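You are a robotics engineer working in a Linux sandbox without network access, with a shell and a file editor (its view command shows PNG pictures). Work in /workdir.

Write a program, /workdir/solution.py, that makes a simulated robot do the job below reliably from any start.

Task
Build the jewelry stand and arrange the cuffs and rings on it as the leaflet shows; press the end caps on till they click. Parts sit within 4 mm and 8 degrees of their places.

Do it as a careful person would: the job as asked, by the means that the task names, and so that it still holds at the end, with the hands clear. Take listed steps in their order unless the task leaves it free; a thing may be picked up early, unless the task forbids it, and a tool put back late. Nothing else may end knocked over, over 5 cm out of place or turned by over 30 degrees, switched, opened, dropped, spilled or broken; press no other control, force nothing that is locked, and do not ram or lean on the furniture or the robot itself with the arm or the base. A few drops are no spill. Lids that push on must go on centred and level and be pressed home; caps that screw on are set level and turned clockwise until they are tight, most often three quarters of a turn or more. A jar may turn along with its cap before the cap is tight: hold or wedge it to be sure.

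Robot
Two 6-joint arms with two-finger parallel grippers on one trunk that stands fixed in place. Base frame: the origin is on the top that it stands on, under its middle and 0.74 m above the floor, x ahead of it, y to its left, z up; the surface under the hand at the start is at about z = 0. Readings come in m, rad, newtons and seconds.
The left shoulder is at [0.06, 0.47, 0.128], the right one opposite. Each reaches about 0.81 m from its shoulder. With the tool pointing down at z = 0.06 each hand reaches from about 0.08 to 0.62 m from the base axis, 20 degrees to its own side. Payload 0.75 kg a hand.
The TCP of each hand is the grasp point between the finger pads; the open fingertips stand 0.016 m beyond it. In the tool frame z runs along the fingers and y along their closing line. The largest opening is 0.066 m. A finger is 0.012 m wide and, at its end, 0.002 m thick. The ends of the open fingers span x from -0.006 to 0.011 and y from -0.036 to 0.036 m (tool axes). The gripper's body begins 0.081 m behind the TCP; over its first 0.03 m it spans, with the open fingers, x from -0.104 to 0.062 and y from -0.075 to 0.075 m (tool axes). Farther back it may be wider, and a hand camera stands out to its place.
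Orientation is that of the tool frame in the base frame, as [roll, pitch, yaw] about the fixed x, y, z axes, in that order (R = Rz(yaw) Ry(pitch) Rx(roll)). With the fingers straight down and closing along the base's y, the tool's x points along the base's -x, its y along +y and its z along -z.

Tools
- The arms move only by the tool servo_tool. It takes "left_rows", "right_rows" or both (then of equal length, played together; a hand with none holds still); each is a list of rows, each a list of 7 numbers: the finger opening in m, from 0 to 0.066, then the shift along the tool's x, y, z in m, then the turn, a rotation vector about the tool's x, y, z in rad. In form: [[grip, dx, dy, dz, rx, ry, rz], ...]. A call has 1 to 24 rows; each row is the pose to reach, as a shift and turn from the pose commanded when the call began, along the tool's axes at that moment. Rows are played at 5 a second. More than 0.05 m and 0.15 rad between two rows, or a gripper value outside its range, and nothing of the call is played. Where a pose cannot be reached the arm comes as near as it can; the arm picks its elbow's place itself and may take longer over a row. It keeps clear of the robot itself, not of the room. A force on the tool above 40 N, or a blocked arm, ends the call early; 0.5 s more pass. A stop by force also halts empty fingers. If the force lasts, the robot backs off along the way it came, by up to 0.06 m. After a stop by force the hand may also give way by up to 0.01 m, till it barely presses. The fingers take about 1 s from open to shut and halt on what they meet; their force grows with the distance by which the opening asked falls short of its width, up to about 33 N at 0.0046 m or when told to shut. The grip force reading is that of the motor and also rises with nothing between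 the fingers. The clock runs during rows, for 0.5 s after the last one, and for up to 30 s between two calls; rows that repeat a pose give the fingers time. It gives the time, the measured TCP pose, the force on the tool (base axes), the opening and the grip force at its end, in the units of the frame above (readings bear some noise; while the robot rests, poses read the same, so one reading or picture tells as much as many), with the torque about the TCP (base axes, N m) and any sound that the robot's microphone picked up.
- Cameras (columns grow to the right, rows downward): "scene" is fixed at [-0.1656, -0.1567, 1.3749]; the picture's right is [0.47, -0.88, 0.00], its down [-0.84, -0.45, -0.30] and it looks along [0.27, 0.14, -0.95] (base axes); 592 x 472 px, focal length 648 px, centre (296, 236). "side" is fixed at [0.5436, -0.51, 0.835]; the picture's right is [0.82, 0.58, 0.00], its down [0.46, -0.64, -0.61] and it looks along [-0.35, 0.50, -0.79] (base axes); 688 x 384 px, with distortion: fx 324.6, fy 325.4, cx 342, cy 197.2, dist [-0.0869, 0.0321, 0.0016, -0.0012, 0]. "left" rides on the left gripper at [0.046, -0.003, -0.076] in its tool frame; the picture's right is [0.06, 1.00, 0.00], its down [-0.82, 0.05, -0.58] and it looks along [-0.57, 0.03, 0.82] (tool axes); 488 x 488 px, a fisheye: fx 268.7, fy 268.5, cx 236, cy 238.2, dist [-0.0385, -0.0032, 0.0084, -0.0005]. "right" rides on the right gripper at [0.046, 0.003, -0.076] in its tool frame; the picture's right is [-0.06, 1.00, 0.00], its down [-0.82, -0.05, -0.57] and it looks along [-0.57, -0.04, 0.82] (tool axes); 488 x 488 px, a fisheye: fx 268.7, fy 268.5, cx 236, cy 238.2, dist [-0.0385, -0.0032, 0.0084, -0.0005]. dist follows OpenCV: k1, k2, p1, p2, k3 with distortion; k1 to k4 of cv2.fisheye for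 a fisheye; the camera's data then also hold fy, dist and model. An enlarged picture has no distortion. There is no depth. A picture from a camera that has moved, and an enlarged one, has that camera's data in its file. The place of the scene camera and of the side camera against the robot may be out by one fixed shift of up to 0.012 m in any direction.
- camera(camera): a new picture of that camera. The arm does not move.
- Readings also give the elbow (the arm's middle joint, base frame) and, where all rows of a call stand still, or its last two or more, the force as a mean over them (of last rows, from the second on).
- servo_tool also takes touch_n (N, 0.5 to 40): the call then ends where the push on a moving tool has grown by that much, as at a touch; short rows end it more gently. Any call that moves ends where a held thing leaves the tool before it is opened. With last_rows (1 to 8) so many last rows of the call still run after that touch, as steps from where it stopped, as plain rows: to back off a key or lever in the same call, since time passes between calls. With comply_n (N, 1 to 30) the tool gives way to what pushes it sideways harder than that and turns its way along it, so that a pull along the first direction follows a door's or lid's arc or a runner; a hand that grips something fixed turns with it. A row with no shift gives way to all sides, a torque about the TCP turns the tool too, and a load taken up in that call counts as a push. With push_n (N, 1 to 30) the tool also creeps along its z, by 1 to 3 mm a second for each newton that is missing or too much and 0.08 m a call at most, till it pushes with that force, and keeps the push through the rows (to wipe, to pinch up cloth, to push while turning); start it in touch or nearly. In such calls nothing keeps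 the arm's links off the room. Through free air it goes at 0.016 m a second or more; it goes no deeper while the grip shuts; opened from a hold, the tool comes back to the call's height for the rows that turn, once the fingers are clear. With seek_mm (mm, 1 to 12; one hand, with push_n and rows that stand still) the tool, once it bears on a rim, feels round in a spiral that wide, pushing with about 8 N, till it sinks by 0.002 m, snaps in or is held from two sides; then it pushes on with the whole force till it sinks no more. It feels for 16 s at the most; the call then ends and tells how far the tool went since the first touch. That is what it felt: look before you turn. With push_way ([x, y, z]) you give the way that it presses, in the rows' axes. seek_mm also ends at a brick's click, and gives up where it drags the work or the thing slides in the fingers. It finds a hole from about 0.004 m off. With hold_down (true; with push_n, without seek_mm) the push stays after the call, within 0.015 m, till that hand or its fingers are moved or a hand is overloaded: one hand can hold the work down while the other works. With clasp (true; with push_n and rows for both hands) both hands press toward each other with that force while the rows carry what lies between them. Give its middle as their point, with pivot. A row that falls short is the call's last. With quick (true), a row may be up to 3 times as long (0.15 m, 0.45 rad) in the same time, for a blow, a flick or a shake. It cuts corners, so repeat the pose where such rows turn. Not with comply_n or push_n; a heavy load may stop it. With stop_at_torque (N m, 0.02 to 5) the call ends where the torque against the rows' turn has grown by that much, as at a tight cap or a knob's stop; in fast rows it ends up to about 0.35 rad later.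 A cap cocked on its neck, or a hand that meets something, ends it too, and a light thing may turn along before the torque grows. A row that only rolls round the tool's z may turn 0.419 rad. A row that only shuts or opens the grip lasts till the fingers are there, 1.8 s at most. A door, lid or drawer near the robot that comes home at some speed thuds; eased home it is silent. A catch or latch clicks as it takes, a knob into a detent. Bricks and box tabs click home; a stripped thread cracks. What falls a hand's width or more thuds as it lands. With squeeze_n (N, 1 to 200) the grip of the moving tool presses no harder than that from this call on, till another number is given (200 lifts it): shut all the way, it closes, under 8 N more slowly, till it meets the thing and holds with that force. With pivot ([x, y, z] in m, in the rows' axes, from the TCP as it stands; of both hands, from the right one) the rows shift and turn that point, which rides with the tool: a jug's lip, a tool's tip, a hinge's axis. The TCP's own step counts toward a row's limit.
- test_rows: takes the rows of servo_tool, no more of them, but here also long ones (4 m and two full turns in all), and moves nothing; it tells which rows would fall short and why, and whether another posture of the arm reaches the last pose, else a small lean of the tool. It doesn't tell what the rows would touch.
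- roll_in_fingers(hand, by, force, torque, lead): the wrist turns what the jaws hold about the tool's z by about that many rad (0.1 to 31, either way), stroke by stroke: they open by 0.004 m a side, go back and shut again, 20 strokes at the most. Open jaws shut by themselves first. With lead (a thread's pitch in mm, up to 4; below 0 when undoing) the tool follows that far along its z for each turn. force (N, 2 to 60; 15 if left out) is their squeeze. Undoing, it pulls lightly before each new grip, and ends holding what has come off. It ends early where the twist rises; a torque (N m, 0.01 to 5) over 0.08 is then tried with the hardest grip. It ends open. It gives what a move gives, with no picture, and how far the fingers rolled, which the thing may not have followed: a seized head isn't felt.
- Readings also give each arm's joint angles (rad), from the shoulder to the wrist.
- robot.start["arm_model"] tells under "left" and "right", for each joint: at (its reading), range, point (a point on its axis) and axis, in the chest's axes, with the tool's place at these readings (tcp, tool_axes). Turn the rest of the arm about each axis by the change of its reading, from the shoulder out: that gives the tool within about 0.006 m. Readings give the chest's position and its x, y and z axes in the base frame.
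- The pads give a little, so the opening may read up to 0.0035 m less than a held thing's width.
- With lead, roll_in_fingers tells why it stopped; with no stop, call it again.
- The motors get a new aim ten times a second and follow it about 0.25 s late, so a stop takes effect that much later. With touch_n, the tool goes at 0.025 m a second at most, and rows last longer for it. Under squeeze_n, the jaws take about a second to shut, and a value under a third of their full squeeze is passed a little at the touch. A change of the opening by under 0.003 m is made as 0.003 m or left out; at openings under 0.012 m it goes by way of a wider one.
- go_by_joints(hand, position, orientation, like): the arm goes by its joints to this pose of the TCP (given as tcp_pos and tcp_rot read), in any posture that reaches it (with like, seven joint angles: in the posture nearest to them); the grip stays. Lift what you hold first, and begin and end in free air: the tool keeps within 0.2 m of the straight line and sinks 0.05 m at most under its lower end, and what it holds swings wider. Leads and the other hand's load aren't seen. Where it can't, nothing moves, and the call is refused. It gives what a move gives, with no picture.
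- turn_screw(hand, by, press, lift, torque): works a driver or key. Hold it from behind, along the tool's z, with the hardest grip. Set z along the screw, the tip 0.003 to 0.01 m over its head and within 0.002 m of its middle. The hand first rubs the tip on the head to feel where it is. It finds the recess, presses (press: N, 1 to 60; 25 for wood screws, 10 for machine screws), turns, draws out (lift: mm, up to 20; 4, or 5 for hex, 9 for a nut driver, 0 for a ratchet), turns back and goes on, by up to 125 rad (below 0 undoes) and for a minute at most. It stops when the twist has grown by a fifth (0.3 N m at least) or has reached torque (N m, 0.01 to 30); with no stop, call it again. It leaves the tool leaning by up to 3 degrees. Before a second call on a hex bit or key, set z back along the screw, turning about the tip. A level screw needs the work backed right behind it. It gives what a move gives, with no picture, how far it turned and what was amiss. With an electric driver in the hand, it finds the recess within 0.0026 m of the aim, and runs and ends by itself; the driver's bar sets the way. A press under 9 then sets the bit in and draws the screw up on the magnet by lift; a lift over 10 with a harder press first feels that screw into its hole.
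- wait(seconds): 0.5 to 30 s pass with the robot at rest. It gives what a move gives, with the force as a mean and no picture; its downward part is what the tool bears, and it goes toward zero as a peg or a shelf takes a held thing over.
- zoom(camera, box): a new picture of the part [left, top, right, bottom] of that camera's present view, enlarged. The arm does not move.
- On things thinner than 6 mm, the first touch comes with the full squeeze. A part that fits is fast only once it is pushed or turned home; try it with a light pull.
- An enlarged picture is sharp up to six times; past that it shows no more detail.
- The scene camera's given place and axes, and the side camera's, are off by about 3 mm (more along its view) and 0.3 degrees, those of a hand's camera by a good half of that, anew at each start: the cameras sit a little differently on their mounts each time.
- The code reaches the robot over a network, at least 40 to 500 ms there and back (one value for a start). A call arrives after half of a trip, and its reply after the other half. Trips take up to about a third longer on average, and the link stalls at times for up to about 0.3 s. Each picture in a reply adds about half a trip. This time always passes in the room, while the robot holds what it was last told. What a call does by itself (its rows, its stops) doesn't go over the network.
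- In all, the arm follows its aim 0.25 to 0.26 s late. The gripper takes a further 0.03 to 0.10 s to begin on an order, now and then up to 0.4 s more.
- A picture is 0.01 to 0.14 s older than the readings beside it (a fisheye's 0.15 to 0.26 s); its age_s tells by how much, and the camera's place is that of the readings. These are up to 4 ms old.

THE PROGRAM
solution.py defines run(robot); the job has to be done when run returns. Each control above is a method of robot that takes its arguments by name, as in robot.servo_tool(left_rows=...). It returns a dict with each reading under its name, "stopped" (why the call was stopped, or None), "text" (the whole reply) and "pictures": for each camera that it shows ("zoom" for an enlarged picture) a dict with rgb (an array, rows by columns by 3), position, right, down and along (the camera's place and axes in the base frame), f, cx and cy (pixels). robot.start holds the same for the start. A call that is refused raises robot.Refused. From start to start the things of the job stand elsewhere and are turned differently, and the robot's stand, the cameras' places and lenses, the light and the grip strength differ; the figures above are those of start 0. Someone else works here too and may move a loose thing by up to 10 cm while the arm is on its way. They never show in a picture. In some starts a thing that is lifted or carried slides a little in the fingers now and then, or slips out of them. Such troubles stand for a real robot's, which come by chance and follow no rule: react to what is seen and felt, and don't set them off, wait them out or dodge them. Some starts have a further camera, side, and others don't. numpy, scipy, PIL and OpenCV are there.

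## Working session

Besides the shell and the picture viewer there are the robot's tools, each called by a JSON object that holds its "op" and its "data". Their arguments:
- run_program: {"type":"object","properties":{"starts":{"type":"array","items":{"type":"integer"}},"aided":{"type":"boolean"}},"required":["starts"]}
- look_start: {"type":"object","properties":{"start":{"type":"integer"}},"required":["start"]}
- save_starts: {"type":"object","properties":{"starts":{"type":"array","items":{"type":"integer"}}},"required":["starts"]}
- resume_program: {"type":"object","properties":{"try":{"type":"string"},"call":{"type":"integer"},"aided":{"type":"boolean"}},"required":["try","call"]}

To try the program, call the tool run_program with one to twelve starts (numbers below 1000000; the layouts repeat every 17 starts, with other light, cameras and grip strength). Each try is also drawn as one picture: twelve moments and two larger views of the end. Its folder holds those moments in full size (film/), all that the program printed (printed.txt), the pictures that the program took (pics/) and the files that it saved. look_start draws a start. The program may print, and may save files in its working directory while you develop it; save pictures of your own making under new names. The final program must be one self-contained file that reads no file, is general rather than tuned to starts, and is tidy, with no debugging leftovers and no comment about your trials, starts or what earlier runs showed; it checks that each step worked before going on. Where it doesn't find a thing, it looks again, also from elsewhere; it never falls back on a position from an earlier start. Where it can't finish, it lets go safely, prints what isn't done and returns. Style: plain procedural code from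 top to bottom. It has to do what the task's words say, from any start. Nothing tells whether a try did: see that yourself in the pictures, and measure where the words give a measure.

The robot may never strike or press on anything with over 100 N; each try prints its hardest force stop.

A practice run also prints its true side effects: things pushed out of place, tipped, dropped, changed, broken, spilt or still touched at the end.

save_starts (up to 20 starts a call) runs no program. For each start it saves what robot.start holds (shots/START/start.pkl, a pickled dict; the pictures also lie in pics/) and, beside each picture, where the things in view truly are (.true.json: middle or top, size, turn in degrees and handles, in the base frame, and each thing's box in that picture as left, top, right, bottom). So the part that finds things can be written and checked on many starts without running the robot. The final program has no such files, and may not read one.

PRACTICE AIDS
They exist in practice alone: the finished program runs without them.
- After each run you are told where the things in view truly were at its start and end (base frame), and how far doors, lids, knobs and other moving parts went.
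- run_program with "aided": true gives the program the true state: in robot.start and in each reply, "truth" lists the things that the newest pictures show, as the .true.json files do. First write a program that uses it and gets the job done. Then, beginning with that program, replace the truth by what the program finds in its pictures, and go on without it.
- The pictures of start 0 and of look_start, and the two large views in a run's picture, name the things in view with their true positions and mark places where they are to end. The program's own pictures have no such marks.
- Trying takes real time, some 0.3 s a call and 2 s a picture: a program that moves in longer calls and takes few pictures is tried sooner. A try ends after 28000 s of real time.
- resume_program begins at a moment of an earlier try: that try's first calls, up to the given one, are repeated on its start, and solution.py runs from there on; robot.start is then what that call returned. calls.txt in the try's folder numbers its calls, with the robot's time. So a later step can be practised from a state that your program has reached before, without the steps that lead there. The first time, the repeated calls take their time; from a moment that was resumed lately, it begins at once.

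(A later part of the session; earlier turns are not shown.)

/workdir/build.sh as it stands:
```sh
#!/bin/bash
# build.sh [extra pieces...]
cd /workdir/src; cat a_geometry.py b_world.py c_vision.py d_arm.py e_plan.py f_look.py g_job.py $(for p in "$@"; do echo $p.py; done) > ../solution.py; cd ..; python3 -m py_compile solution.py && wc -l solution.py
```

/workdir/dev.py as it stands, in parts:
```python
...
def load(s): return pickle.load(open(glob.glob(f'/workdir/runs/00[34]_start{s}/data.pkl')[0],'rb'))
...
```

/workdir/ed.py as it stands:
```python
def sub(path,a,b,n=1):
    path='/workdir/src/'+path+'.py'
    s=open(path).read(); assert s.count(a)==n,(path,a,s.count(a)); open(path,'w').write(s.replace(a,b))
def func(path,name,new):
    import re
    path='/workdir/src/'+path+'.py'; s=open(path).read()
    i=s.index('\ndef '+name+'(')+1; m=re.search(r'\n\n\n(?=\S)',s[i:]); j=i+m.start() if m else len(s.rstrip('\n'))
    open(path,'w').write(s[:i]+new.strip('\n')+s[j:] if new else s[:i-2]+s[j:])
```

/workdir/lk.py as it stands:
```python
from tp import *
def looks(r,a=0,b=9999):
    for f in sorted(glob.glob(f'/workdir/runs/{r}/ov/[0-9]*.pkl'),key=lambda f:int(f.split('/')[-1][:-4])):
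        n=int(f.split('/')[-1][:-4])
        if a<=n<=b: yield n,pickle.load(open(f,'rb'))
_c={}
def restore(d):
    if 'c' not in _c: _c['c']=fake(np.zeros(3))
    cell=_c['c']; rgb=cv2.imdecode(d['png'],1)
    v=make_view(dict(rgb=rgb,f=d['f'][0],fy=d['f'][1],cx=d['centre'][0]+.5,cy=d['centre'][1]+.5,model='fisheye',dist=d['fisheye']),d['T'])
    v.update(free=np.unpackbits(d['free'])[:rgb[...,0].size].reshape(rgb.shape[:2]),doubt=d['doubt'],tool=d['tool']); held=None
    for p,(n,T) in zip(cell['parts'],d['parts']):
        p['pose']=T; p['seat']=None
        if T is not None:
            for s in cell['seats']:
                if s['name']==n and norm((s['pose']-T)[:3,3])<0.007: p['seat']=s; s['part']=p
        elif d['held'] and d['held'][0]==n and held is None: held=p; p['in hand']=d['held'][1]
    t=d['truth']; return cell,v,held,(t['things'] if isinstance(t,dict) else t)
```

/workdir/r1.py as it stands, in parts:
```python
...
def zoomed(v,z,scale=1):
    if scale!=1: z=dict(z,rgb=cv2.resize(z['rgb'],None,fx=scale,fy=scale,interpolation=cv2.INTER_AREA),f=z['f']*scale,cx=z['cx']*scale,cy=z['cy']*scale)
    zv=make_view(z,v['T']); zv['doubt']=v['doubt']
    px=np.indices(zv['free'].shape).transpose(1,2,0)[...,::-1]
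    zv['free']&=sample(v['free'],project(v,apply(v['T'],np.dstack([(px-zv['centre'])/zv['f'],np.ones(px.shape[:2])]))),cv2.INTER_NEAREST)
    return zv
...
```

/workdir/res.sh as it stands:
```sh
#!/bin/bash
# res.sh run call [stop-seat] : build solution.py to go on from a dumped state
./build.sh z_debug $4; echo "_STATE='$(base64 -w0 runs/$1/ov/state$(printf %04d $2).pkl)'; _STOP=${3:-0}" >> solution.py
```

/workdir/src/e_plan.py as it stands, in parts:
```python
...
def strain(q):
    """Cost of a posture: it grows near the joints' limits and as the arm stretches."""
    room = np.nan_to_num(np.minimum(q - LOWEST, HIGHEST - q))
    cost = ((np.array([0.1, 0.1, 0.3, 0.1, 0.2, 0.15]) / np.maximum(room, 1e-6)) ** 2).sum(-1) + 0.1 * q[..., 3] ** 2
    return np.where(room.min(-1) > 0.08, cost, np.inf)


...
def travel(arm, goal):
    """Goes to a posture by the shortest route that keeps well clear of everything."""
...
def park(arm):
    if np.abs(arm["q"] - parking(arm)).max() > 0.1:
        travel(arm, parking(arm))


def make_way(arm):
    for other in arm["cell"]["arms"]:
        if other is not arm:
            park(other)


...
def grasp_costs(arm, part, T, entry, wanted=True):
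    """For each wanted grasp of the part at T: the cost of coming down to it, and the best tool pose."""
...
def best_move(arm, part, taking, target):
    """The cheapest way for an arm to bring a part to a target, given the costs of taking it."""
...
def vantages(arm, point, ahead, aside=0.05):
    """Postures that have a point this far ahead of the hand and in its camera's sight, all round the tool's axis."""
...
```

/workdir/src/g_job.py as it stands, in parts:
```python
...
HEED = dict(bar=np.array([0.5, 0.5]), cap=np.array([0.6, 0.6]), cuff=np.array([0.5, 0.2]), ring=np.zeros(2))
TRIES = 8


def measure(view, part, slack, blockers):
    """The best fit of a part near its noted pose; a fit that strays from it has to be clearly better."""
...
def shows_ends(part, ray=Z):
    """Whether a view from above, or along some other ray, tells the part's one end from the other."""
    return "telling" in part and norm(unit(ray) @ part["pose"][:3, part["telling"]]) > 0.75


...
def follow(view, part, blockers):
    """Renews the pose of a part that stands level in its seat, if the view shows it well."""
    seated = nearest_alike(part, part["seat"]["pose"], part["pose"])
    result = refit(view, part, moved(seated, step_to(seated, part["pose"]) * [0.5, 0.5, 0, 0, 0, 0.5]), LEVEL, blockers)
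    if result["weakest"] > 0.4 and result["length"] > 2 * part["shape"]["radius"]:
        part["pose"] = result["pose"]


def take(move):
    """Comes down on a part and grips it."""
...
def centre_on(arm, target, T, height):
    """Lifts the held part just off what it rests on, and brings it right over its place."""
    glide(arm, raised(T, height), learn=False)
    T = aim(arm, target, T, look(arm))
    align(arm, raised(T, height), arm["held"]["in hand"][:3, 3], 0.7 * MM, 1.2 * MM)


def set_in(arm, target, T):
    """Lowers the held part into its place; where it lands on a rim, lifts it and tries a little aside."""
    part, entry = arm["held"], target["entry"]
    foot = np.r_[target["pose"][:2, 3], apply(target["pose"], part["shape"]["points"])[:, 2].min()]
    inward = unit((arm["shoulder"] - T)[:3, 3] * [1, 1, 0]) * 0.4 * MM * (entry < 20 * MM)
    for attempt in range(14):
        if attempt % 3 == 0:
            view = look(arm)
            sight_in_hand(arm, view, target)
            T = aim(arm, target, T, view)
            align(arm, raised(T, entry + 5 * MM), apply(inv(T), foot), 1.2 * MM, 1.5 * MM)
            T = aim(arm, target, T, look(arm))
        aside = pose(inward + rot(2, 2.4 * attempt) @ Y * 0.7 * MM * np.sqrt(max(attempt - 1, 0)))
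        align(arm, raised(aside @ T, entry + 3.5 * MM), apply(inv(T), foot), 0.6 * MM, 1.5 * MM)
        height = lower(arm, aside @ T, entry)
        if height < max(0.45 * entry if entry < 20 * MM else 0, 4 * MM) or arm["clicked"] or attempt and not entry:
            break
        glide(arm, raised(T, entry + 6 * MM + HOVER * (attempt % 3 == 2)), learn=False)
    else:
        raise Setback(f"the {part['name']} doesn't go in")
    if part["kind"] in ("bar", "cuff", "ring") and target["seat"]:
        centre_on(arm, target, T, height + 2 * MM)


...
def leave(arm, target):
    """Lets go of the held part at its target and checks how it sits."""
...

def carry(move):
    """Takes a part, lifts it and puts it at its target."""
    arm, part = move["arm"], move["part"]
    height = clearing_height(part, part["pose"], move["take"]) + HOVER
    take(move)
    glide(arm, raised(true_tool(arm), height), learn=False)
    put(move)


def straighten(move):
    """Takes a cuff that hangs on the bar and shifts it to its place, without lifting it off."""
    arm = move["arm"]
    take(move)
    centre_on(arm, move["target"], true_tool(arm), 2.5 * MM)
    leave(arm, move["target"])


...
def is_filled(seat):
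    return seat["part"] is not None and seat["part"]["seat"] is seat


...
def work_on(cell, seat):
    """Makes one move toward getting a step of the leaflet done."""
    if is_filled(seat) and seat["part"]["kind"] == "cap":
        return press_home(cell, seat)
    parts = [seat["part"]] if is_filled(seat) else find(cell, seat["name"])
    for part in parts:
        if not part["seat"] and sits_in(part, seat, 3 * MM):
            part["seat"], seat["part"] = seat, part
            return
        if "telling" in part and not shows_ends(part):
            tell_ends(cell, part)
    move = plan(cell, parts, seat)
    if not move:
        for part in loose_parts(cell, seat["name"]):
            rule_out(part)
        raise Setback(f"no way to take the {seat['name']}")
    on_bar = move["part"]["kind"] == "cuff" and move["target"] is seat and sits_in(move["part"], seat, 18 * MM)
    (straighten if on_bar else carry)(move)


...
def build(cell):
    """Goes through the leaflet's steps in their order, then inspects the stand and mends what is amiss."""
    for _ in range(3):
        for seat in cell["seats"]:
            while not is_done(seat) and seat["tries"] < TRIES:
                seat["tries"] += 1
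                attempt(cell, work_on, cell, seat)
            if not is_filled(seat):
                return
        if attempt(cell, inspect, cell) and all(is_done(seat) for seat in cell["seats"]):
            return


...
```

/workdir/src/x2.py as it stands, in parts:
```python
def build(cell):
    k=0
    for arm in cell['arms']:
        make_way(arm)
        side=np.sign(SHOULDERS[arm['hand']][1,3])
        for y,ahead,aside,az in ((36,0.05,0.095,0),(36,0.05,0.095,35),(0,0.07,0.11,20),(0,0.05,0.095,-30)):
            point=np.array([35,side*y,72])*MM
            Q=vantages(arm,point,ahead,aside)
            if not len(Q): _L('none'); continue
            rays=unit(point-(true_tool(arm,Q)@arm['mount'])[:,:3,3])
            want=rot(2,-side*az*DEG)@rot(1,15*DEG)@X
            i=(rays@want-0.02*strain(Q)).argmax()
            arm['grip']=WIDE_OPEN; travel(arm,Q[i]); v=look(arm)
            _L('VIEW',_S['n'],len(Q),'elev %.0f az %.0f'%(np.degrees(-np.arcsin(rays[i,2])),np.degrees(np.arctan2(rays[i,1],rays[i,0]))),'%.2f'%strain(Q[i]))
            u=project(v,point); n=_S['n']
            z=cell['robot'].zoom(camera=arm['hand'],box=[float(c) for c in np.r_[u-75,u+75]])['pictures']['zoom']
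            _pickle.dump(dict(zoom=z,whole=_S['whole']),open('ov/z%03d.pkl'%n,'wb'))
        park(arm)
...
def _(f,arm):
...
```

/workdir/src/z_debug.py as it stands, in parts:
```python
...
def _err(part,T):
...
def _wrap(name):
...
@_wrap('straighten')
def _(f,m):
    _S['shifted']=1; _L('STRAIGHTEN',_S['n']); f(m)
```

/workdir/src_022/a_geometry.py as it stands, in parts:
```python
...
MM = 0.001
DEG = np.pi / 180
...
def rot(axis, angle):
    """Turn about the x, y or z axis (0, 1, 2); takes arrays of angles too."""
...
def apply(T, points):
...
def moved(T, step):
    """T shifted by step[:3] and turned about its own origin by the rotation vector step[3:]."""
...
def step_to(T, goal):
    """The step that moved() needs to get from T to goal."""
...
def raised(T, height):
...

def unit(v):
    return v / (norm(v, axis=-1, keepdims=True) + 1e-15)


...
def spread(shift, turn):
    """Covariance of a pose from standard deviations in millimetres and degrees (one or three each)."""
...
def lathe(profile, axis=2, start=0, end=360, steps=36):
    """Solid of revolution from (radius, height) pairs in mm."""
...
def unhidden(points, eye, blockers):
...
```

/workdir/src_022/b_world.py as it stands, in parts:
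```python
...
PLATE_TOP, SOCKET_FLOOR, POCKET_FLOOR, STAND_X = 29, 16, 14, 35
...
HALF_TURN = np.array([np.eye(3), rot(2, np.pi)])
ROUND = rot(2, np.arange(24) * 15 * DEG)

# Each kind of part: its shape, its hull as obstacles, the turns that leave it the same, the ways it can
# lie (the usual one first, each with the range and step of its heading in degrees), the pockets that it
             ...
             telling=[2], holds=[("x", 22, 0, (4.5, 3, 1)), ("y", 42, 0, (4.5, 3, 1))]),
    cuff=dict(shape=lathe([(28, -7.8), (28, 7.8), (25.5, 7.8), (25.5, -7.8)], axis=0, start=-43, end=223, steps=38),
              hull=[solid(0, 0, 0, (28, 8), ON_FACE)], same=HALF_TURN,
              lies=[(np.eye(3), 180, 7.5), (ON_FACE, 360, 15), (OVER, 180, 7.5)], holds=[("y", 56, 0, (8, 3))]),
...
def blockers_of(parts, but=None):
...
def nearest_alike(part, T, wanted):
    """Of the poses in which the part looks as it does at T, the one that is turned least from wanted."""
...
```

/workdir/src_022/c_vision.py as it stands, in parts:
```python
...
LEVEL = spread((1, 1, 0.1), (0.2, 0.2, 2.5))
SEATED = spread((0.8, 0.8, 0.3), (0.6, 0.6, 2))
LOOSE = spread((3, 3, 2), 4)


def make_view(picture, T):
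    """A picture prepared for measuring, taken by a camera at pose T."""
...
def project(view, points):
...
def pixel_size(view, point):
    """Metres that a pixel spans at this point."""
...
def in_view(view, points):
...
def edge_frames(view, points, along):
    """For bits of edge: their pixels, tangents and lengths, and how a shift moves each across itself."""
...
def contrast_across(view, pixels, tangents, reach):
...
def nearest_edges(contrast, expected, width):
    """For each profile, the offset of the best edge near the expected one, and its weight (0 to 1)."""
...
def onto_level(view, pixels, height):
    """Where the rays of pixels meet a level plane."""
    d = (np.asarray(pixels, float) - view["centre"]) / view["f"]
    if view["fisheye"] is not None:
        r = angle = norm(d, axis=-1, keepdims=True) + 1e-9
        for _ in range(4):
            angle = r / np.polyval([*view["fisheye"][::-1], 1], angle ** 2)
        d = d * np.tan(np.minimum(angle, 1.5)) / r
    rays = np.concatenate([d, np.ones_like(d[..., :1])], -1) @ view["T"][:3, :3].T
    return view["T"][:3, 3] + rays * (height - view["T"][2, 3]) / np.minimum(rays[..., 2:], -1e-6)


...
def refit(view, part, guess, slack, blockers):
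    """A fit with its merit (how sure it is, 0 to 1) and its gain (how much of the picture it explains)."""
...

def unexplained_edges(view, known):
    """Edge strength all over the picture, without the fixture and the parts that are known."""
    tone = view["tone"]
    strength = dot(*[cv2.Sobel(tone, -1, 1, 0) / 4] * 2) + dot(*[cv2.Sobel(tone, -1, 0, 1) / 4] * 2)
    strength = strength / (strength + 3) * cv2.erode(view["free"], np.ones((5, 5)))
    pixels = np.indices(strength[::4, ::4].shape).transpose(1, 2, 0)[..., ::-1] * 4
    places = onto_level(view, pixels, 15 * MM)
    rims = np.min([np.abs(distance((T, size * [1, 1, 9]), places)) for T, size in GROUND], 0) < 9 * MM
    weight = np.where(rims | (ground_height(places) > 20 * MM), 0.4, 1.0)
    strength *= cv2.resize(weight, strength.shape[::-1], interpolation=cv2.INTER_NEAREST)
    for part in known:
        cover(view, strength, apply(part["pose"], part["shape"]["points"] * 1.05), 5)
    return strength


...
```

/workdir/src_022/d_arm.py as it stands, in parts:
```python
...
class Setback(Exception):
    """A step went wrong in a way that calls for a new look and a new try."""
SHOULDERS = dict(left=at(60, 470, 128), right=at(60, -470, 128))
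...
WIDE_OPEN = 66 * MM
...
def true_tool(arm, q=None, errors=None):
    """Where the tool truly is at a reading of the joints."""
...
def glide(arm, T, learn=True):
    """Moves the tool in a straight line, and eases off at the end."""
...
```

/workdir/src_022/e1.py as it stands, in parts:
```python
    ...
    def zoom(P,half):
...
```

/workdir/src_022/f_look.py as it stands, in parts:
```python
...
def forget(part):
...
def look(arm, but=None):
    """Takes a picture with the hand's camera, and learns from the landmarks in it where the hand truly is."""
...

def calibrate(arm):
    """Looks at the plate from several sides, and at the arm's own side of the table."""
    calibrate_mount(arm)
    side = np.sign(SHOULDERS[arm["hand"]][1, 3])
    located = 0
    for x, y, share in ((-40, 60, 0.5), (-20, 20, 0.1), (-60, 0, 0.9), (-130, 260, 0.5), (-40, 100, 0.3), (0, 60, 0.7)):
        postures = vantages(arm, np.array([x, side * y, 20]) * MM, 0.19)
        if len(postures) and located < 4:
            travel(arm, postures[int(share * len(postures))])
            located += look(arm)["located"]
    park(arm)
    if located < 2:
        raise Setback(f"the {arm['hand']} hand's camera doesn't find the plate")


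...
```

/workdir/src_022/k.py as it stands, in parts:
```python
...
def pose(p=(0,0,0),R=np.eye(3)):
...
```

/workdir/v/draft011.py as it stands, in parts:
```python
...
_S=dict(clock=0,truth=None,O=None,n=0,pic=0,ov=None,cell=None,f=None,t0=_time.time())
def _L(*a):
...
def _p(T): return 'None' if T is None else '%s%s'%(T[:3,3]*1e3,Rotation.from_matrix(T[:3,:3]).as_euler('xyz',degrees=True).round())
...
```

View /workdir/v/m.png

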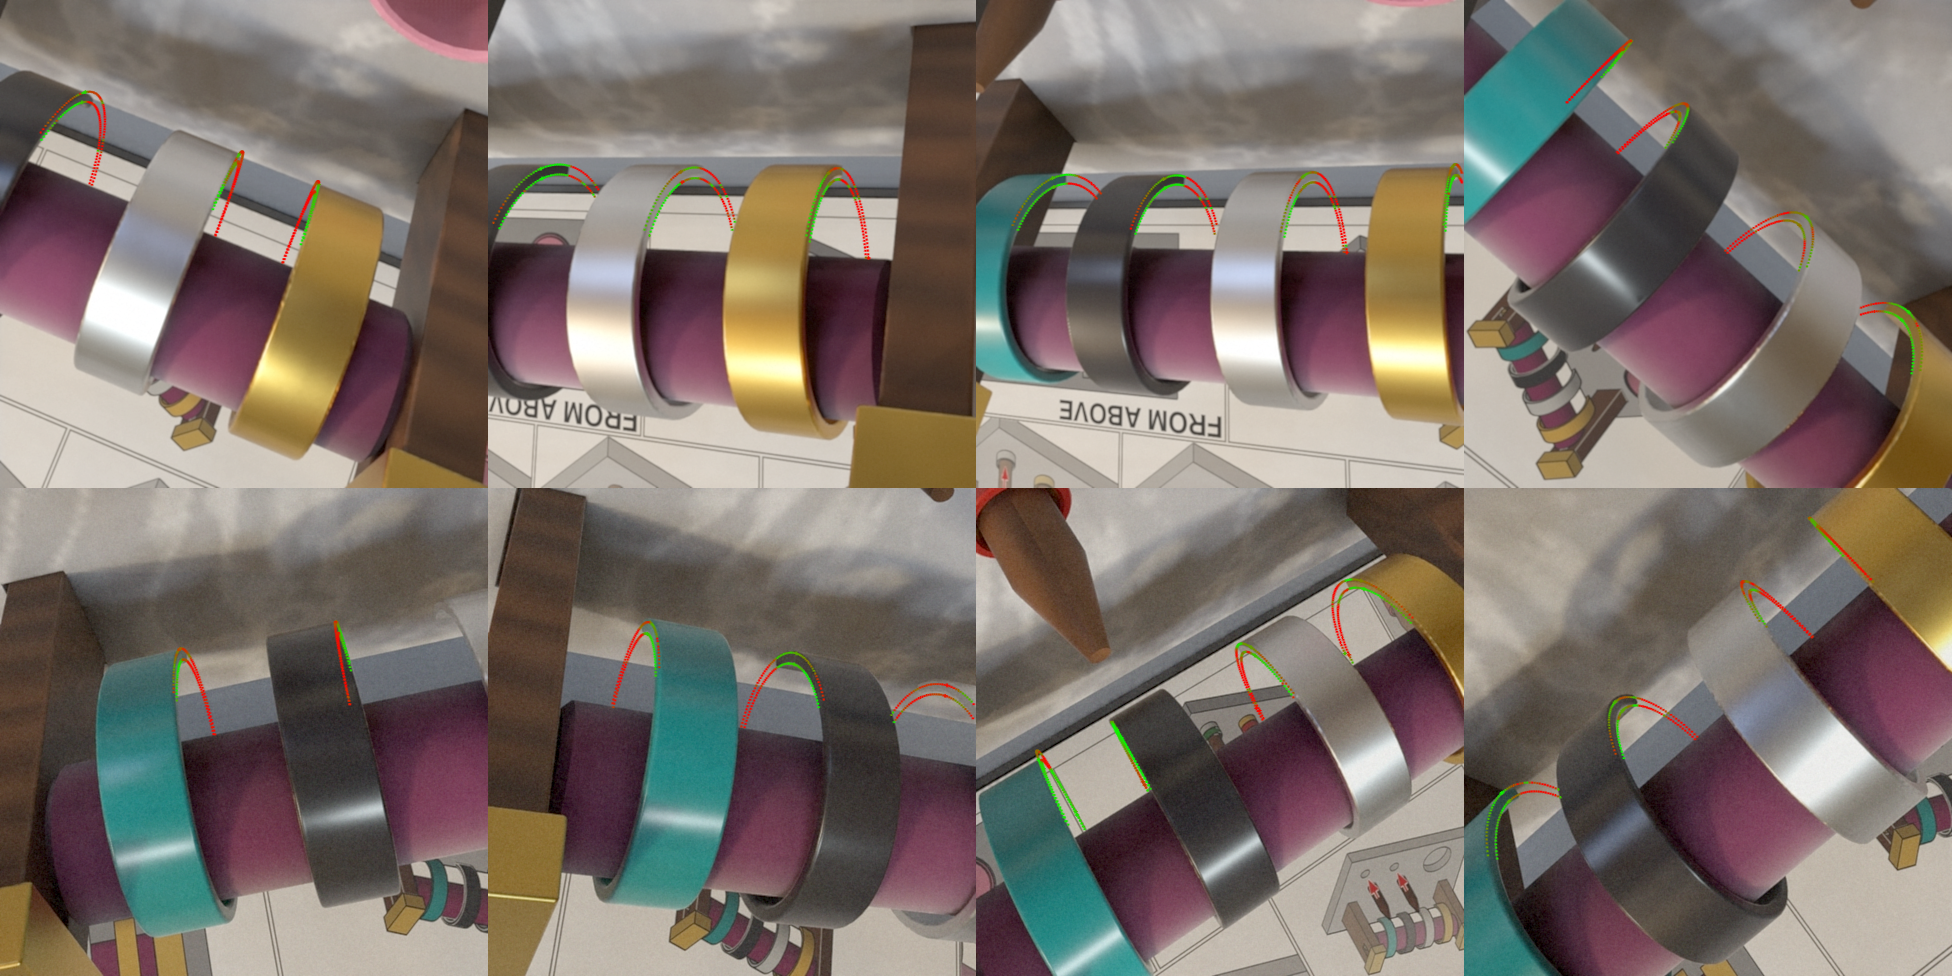

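```bash
cd /workdir && python3 - <<'EOF'
s=open('src/x2.py').read()
s=s.replace("for y,ahead,aside,az in ((36,0.05,0.095,0),(36,0.05,0.095,35),(0,0.07,0.11,20),(0,0.05,0.095,-30)):","for y,ahead,aside,az,el in ((36,0.12,0.05,90,62),(-18,0.12,0.05,90,62),(18,0.12,0.05,65,55),(18,0.07,0.1,50,38),(18,0.07,0.1,42,20),(-18,0.07,0.1,42,20)):")
s=s.replace("rot(1,15*DEG)","rot(1,el*DEG)")
open('src/x2.py','w').write(s)
EOF
./res.sh 024_start1030 879 0 x2
```

```text
1983 solution.py
```

{"op": "resume_program", "data": {"try": "024_start1030", "call": 879, "aided": true}}

```text
start 1030: the program ran to its end; ended at 1599 s after 56 calls; force stops 0; side effects: none; picture: runs/026_start1030/film.png
truly, at the start (base frame, m): walnut upright middle [0.305, 0.368, 0.064], turned 8.0 degrees; walnut upright middle [0.253, 0.068, 0.064], turned -11.0 degrees; velvet bar middle [0.171, 0.249, 0.023], turned -122.0 degrees; gold cuff middle [0.411, -0.394, 0.028], turned -169.0 degrees; silver cuff middle [0.282, -0.247, 0.033], turned 172.0 degrees; black cuff middle [0.297, -0.353, 0.033], turned 95.0 degrees; teal cuff middle [0.202, -0.049, 0.033], turned -134.0 degrees; ring cone middle [0.45, -0.17, 0.047], turned -90.0 degrees; ring cone middle [0.45, -0.225, 0.047], turned -90.0 degrees; gold ring middle [0.455, -0.298, 0.014], turned -44.0 degrees; red ring middle [0.221, -0.24, 0.014], turned -70.0 degrees; silver ring middle [0.335, -0.194, 0.014], turned -68.0 degrees; green ring middle [0.196, 0.019, 0.014], turned 24.0 degrees; pink earring dish middle [0.179, -0.144, 0.021], turned -74.0 degrees; brass end cap middle [0.161, 0.082, 0.007], turned -152.0 degrees; brass end cap middle [0.397, 0.37, 0.016], turned 171.0 degrees
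truly, at the end (base frame, m): walnut upright middle [0.411, 0.096, 0.071], turned -90.0 degrees; walnut upright middle [0.41, -0.075, 0.071], turned -90.0 degrees; velvet bar middle [0.41, 0.01, 0.098], turned 90.0 degrees; gold cuff middle [0.41, 0.065, 0.092], turned 90.0 degrees; silver cuff middle [0.409, 0.03, 0.092], turned 90.0 degrees; black cuff middle [0.409, -0.009, 0.092], turned -90.0 degrees; teal cuff middle [0.408, -0.043, 0.093], turned -90.0 degrees; ring cone middle [0.333, -0.069, 0.049], turned -106.0 degrees; ring cone middle [0.333, -0.015, 0.049], turned -135.0 degrees; gold ring middle [0.334, -0.015, 0.034], turned -139.0 degrees; red ring middle [0.333, -0.015, 0.043], turned -85.0 degrees; silver ring middle [0.333, -0.07, 0.034], turned 54.0 degrees; green ring middle [0.332, -0.07, 0.043], turned 66.0 degrees; pink earring dish middle [0.34, 0.071, 0.029], turned 133.0 degrees; brass end cap middle [0.41, -0.075, 0.123], turned -90.0 degrees; brass end cap middle [0.411, 0.096, 0.123], turned 90.0 degrees
Done: both caps clicked, and all parts are in their places.
```

```bash
cd /workdir && export OMP_NUM_THREADS=1 OPENBLAS_NUM_THREADS=1; grep -E "VIEW|none|LOST|CRASH|SETB" runs/026_start1030/log.txt; python3 r2.py 026_start1030 1
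```

```text
1511 VIEW 885 29 elev 59 az -98 0.23
1517 VIEW 889 21 elev 59 az -101 0.23
1524 VIEW 893 27 elev 60 az -75 0.39
1531 VIEW 897 23 elev 25 az -50 0.17
1536 VIEW 901 24 elev 25 az -50 0.17
1542 VIEW 905 10 elev 28 az -29 0.16
1560 VIEW 912 27 elev 59 az 99 0.22
1566 VIEW 916 14 elev 59 az 102 0.23
1574 VIEW 920 25 elev 46 az 70 0.15
1580 VIEW 924 17 elev 41 az 24 0.20
1585 VIEW 928 17 elev 41 az 24 0.21
1590 VIEW 932 9 elev 41 az 26 0.30
885 gol 0.68 -20 (1.1)    sil 0.56 -42 (2.2)    bla 0.67 -22 (1.0)    -                     
889 gol 0.78 -42 (0.0)    sil 0.56 -24 (2.6)    bla 0.54 -22 (2.7)    tea 0.67 -22 (0.0)    
893 gol 0.60 -42 (0.1)    sil 0.48 -42 (0.2)    bla 0.63 -24 (0.7)    -                     
897 gol 0.64 -22 (4.2)    sil 0.57 -24 (1.5)    bla 0.63 -42 (6.7)    tea 0.67 -24 (2.4)    
901 gol 0.65 -22 (3.8)    sil 0.58 -42 (1.5)    bla 0.60 -42 (6.3)    tea 0.67 -24 (2.4)    
905 -                     sil 0.57 -28 (0.8)    bla 0.54 -30 (3.5)    tea 0.67 -22 (3.2)    
912 -                     sil 0.53 -32 (0.6)    bla 0.59 -20 (1.0)    tea 0.71 -4 (0.0)     
916 gol 0.63 -20 (0.5)    sil 0.54 -24 (3.1)    bla 0.52 -24 (2.6)    tea 0.75 -42 (0.0)    
920 gol 0.58 -22 (6.1)    sil 0.51 -26 (1.4)    bla 0.60 -42 (0.1)    tea 0.57 -14 (1.7)    
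924 -                     sil 0.56 -24 (1.5)    bla 0.54 -26 (0.6)    tea 0.56 +18 (0.0)    
928 -                     sil 0.58 -26 (2.3)    bla 0.54 -26 (1.1)    tea 0.57 -12 (0.1)    
932 gol 0.60 -22 (2.4)    sil 0.54 -24 (0.8)    bla 0.55 +6 (0.0)     -                     
gold -22 [-19, -16, -11, -8, -4, 0, -3, -7, -12, -15, -20, -23, -28, -32, -36, -40, -44, -49, -54, -60, -66, -74]
silv -24 [-9, -6, -4, -2, 0, -2, -5, -8, -12, -15, -19, -23, -27, -30, -35, -42, -51, -62, -73, -85, -97, -109]
blac -22 [-34, -26, -17, -9, -3, 0, -5, -10, -16, -22, -28, -34, -40, -46, -55, -66, -78, -91, -106, -122, -138, -155]
teal -14 [-19, -15, -12, -9, -5, -3, -2, 0, -3, -6, -10, -14, -18, -23, -28, -34, -40, -50, -60, -70, -81, -92]
```

View /workdir/v/m.png

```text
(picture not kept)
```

```bash
cd /workdir && cat > e3.py <<'EOF'
from ed import *
sub('a_geometry','''def unit(v):''','''def rolled(T, angle):
    """T turned about the y direction, along which the bar lies."""
    return moved(T, np.r_[0, 0, 0, angle * Y])


def unit(v):''')
sub('c_vision','''LOOSE = spread((3, 3, 2), 4)
''','''LOOSE = spread((3, 3, 2), 4)
ROLLS = np.arange(-40, 41) * DEG
''')
sub('c_vision','''def unexplained_edges(''','''def roll_evidence(view, T, blockers):
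    """For each of ROLLS: how well the view agrees that the rim of a hanging cuff ends where it then would."""
    eye, angles, evidence = view["T"][:3, 3], np.arange(91, 180, 2) * DEG, 0 * ROLLS
    axis = T[:3, 0] * np.sign(T[1, 0])
    slant = unit(eye - T[:3, 3]) @ axis
    for side in (1, -1) if abs(slant) > 0.25 else ():
        spokes = np.outer(np.sin(angles), side * np.cross(axis, Z)) + np.outer(np.cos(angles), Z)
        for radius in CUFF_RADII:
            points = T[:3, 3] + (np.sign(slant) * CUFF_WIDTH / 2 * axis + radius * spokes) * MM
            pixels, tangents, spans, _ = edge_frames(view, points, np.gradient(points, axis=0))
            weights = nearest_edges(contrast_across(view, pixels, tangents, 6), 0 * angles, 2)[1]
            gains = (weights - 0.35) * spans * in_view(view, points) * unhidden(points, eye, blockers)
            evidence += np.interp(CUFF_ARC * DEG + side * ROLLS, angles + DEG, np.cumsum(gains))
    return evidence * pixel_size(view, T[:3, 3]) / MM


def unexplained_edges(''')
sub('b_world','''    cuff=dict(shape=lathe([(28, -7.8), (28, 7.8), (25.5, 7.8), (25.5, -7.8)], axis=0, start=-43, end=223, steps=38),
''','''    cuff=dict(shape=lathe([(CUFF_RADII[k], side * CUFF_WIDTH / 2) for k, side in ((0, -1), (0, 1), (1, 1), (1, -1))],
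                          axis=0, start=90 - CUFF_ARC, end=90 + CUFF_ARC, steps=38),
''')
sub('b_world','''ROUND = rot(2, np.arange(24) * 15 * DEG)
''','''ROUND = rot(2, np.arange(24) * 15 * DEG)
CUFF_RADII, CUFF_WIDTH, CUFF_ARC = (28, 25.5), 15.6, 133
''')
sub('f_look','''def calibrate(arm):''','''def look_along(arm, point, ray, ahead, aside):
    """Looks at a point with a line of sight as near to a ray as the arm allows; None if it can't."""
    postures = vantages(arm, point, ahead, aside)
    if not len(postures):
        return None
    rays = unit(point - (true_tool(arm, postures) @ arm["mount"])[:, :3, 3])
    arm["grip"] = WIDE_OPEN
    travel(arm, postures[(rays @ ray - 0.02 * strain(postures)).argmax()])
    return look(arm)


def close_up(arm, view, point):
    """An enlarged part, round a point, of the view that the hand's camera has now."""
    middle = np.clip(project(view, point), 80, np.array(view["free"].shape[::-1]) - 80)
    reply = arm["robot"].zoom(camera=arm["hand"], box=np.r_[middle - 80, middle + 80].tolist())
    near = dict(make_view(reply["pictures"]["zoom"], view["T"]), doubt=view["doubt"])
    slopes = (np.indices(near["free"].shape).transpose(1, 2, 0)[..., ::-1] - near["centre"]) / near["f"]
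    points = apply(view["T"], np.dstack([slopes, np.ones(near["free"].shape)]))
    near["free"] &= in_view(view, points)
    return near


def calibrate(arm):''')
sub('g_job','''    seated = nearest_alike(part, part["seat"]["pose"], part["pose"])
    result = refit(view, part, moved(seated, step_to(seated, part["pose"]) * [0.5, 0.5, 0, 0, 0, 0.5]), LEVEL, blockers)
''','''    seated = nearest_alike(part, part["seat"]["pose"], part["pose"])
    guess = moved(seated, step_to(seated, part["pose"]) * [0.5, 0.5, 0, 0, part["kind"] == "cuff", 0.5])
    result = refit(view, part, guess, LEVEL, blockers)
''')
func('g_job','lower','''
def lower(arm, T, entry, floor=-3 * MM):
    """Lowers the tool in small steps till it is held up, or is at a height of floor; gives its height over T."""
    wanted = height = true_tool(arm)[2, 3] - T[2, 3]
    while wanted > floor:
        step = 2.5 * MM if wanted > entry - 5 * MM else np.clip(wanted - floor - 4 * MM, 2.5 * MM, 12 * MM)
        wanted, before = wanted - step, height
        glide(arm, raised(T, wanted), learn=wanted > entry + MM or floor > 0)
        height = true_tool(arm)[2, 3] - T[2, 3]
        if height > wanted + 3.5 * MM and before - height < 0.5 * step:
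            break
    return height
''')
sub('g_job','''    part, entry = arm["held"], target["entry"]
    foot =''','''    part, entry = arm["held"], target["entry"]
    hangs = part["kind"] == "cuff" and target["seat"]
    foot =''')
sub('g_job','''        height = lower(arm, aside @ T, entry)
        if height < max(0.45 * entry if entry < 20 * MM else 0, 4 * MM) or arm["clicked"] or attempt and not entry:
''','''        height = lower(arm, aside @ T, entry, 5.5 * MM if hangs else -3 * MM)
        slack = 10 * MM if hangs else max(0.45 * entry * (entry < 20 * MM), 4 * MM)
        if height < slack or arm["clicked"] or attempt and not entry:
''')
sub('g_job','''        centre_on(arm, target, T, height + 2 * MM)
''','''        centre_on(arm, target, T, CUFF_DROP if hangs else height + 2 * MM)
''')
sub('g_job','TRIES = 8\n','''# A cuff is let go this far above the bar: a push on the bar would roll it, and the other cuffs with it.
CUFF_DROP = 3.5 * MM
# The left hand's views of the finished stand: the point in sight (mm), the heading and the dip of the
# line of sight (degrees), and how far ahead of the hand and aside the point is. The right hand's mirror them.
INSPECTION = [((STAND_X, 18, 72), -80, 58, 0.12, 0.05), ((STAND_X, 18, 72), -45, 25, 0.07, 0.1),
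              ((STAND_X, -18, 72), -35, 22, 0.07, 0.1), ((-40, 50, 40), -50, 60, 0.16, 0.05)]
TRIES = 9
''')
func('g_job','sits_in','''
def sits_in(part, seat, across, turn=7 * DEG):
    """Whether a part is at the height of a seat, and is no farther aside and no more turned than this."""
    miss = step_to(nearest_alike(part, part["pose"], seat["pose"]), seat["pose"])
    return (norm(miss[:2]) < across and abs(miss[2]) < 4.5 * MM
            and norm(miss[3:]) < max(turn, 3 * MM / part["shape"]["radius"]))
''')
func('g_job','straighten','''
def straighten(cell, part, seat):
    """Takes a cuff that hangs on the bar, and shifts and rolls it toward its place without lifting it off."""
    roll = step_to(nearest_alike(part, seat["pose"], part["pose"]), part["pose"])[4]
    back = np.clip(roll, -12 * DEG, 12 * DEG)
    moves = [best_move(arm, part, grasp_costs(arm, part, rolled(part["pose"], -roll), 0),
                       dict(pose=rolled(seat["pose"], -back), entry=0)) for arm in cell["arms"]]
    move = min(moves, key=lambda move: move["cost"])
    if not np.isfinite(move["cost"]):
        raise Setback(f"no way to straighten the {part['name']}")
    take(move)
    centre_on(move["arm"], dict(seat, pose=rolled(seat["pose"], roll - back)), true_tool(move["arm"]), CUFF_DROP)
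    leave(move["arm"], seat)
''')
sub('g_job','''    on_bar = move["part"]["kind"] == "cuff" and move["target"] is seat and sits_in(move["part"], seat, 18 * MM)
    (straighten if on_bar else carry)(move)
''','''    carry(move)
''')
sub('g_job','''        if "telling" in part and not shows_ends(part):
            tell_ends''','''        if part["kind"] == "cuff" and sits_in(part, seat, 18 * MM, 45 * DEG):
            return straighten(cell, part, seat)
        if "telling" in part and not shows_ends(part):
            tell_ends''')
func('g_job','inspect','''
def inspection_views(cell):
    """Views of the stand from both sides, and close-ups of the cuffs."""
    views, close_ups = [], []
    for arm in cell["arms"]:
        make_way(arm)
        mirror = [1, np.sign(SHOULDERS[arm["hand"]][1, 3]), 1]
        for point, heading, dip, ahead, aside in INSPECTION:
            ray = rot(2, heading * DEG) @ rot(1, dip * DEG) @ X
            view = look_along(arm, np.multiply(point, mirror) * MM, ray * mirror, ahead, aside)
            if view and view["located"]:
                views.append(view)
                if point[0] == STAND_X:
                    close_ups.append(close_up(arm, view, np.multiply(point, mirror) * MM))
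        park(arm)
    return views, close_ups


def measure_roll(cell, part, close_ups):
    """Finds how far a cuff has rolled round the bar."""
    blockers, evidence = blockers_of(cell["parts"], part), -0.06 * np.abs(ROLLS) / DEG
    level = pose(part["pose"][:3, 3], nearest_alike(part, part["seat"]["pose"], part["pose"])[:3, :3])
    for view in close_ups:
        result = refit(view, part, level, LEVEL, blockers)
        if result["support"] > 0.4 and result["length"] > 2 * part["shape"]["radius"]:
            evidence += roll_evidence(view, result["pose"], blockers)
    roll = step_to(level, part["pose"])[4]
    part["pose"] = rolled(part["pose"], ROLLS[evidence.argmax()] - roll)


def inspect(cell):
    """Looks at the stand and renews the poses of its parts; forgets those that are gone."""
    parts, (views, close_ups) = cell["parts"], inspection_views(cell)
    for seat in [seat for seat in cell["seats"][::-1] if is_filled(seat)]:
        part = seat["part"]
        results = [measure(view, part, SEATED, blockers_of(parts, part)) for view in views]
        found = [result for result in results if result["found"]]
        fixed = seat["clicked"] or any(is_filled(other) and other["part"]["pose"][2, 3] > part["pose"][2, 3]
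                                       and (any(parent is seat for parent in other["parents"])
                                            or norm((other["pose"] - seat["pose"])[:2, 3]) < MM)
                                       for other in cell["seats"])
        if found:
            part["pose"] = max(found, key=lambda result: result["gain"])["pose"]
            if not fixed and not sits_in(part, seat, 6 * MM, 45 * DEG if part["kind"] == "cuff" else 7 * DEG):
                part["seat"] = None
        elif not fixed and any(result["length"] > 2 * part["shape"]["radius"] for result in results):
            forget(part)
        if part["kind"] == "cuff" and part["seat"]:
            measure_roll(cell, part, close_ups)
''')
sub('g_job','''    for _ in range(3):
        for seat in cell["seats"]:''','''    for _ in range(4):
        for seat in cell["seats"]:''')
sub('z_debug','''def _(f,m):
    _S['shifted']=1; _L('STRAIGHTEN',_S['n']); f(m)
''','''def _(f,cell,part,seat):
    _S['shifted']=1; _L('PLAN',_S['n'],'a','STR','-',part['name'],_p(part['pose'])); f(cell,part,seat)
@_wrap('hand_picture')
def _(f,arm):
    _S['whole']=f(arm); return _S['whole']
@_wrap('close_up')
def _(f,arm,view,point):
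    n=_S['n']; v=f(arm,view,point); _pickle.dump(dict(zoom=_S['r']['pictures']['zoom']),open('ov/z%03d.pkl'%n,'wb')); return v
@_wrap('roll_evidence')
def _(f,*a):
    e=f(*a); _S['ev'].append(e); return e
@_wrap('measure_roll')
def _(f,cell,part,c):
    _S['ev']=[]; f(cell,part,c); e=sum(_S['ev'])+0*ROLLS
    _L('  roll',part['name'],len(_S['ev']),'%+.0f'%(ROLLS[(e-0.06*np.abs(ROLLS)/DEG).argmax()]/DEG),_err(part,part['pose']),(e-e.max())[::5].round().astype(int).tolist())
@_wrap('aim')
def _(f,arm,target,near,view):
    T=f(arm,target,near,view); p=arm['held']
    if 'roll' in _TEST and target.get('name')=='teal cuff' and not _S.get('shifted') and true_tool(arm)[2,3]-T[2,3]<0.012:
        return rolled(T@p['in hand'],14*DEG)@inv(p['in hand'])
    return T
''')
EOF
python3 e3.py && ./build.sh && export OMP_NUM_THREADS=1 OPENBLAS_NUM_THREADS=1 && cat > r3.py <<'EOF'
from lk import *
from r1 import zoomed
import sys,os
r=sys.argv[1]; keep=[int(x) for x in sys.argv[2:]]; Z_=[]
for n,d in looks(r):
    if os.path.exists(f'runs/{r}/ov/z{n:03d}.pkl') and (not keep or n in keep):
        cell,v,held,truth=restore(d); Z_.append(zoomed(v,pickle.load(open(f'runs/{r}/ov/z{n:03d}.pkl','rb'))['zoom']))
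for s in cell['seats'][5:9]:
    p=s['part']; measure_roll(cell,p,Z_); print(p['name'],np.degrees(step_to(nearest_alike(p,s['pose'],p['pose']),p['pose'])[3:]).round(),sits_in(p,s,.0033))
    roll = step_to(nearest_alike(p, s["pose"], p["pose"]), p["pose"])[4]; back=np.clip(roll,-12*DEG,12*DEG)
    print([round(best_move(arm, p, grasp_costs(arm, p, rolled(p["pose"], -roll), 0),dict(pose=rolled(s["pose"], -back), entry=0))['cost'],1) for arm in cell["arms"]])
EOF
sed -i 's/fake(np.zeros(3))/fake(d["O"])/' lk.py; python3 r3.py 026_start1030 893 897 905 920 924 932
```

```text
1867 solution.py
gold cuff [  0. -23.  -0.] False
[np.float64(2.3), np.float64(inf)]
silver cuff [ -0. -25.   0.] False
[np.float64(2.7), np.float64(5.5)]
black cuff [ -0. -25.   0.] False
[np.float64(5.0), np.float64(3.3)]
teal cuff [  0. -15.  -2.] False
[np.float64(inf), np.float64(2.5)]
```

```bash
cd /workdir && cat >> src/z_debug.py <<'EOF'
@_wrap('let_go')
def _(f,arm):
    p=arm['held']; f(arm)
    if 'roll' in _TEST and p['name']=='teal cuff' and p['seat'] and not _S.get('shifted'): p['pose']=rolled(p['pose'],-14*DEG)
EOF
./build.sh z_debug && echo "_TEST='roll'" >> solution.py
```

```text
2069 solution.py
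```

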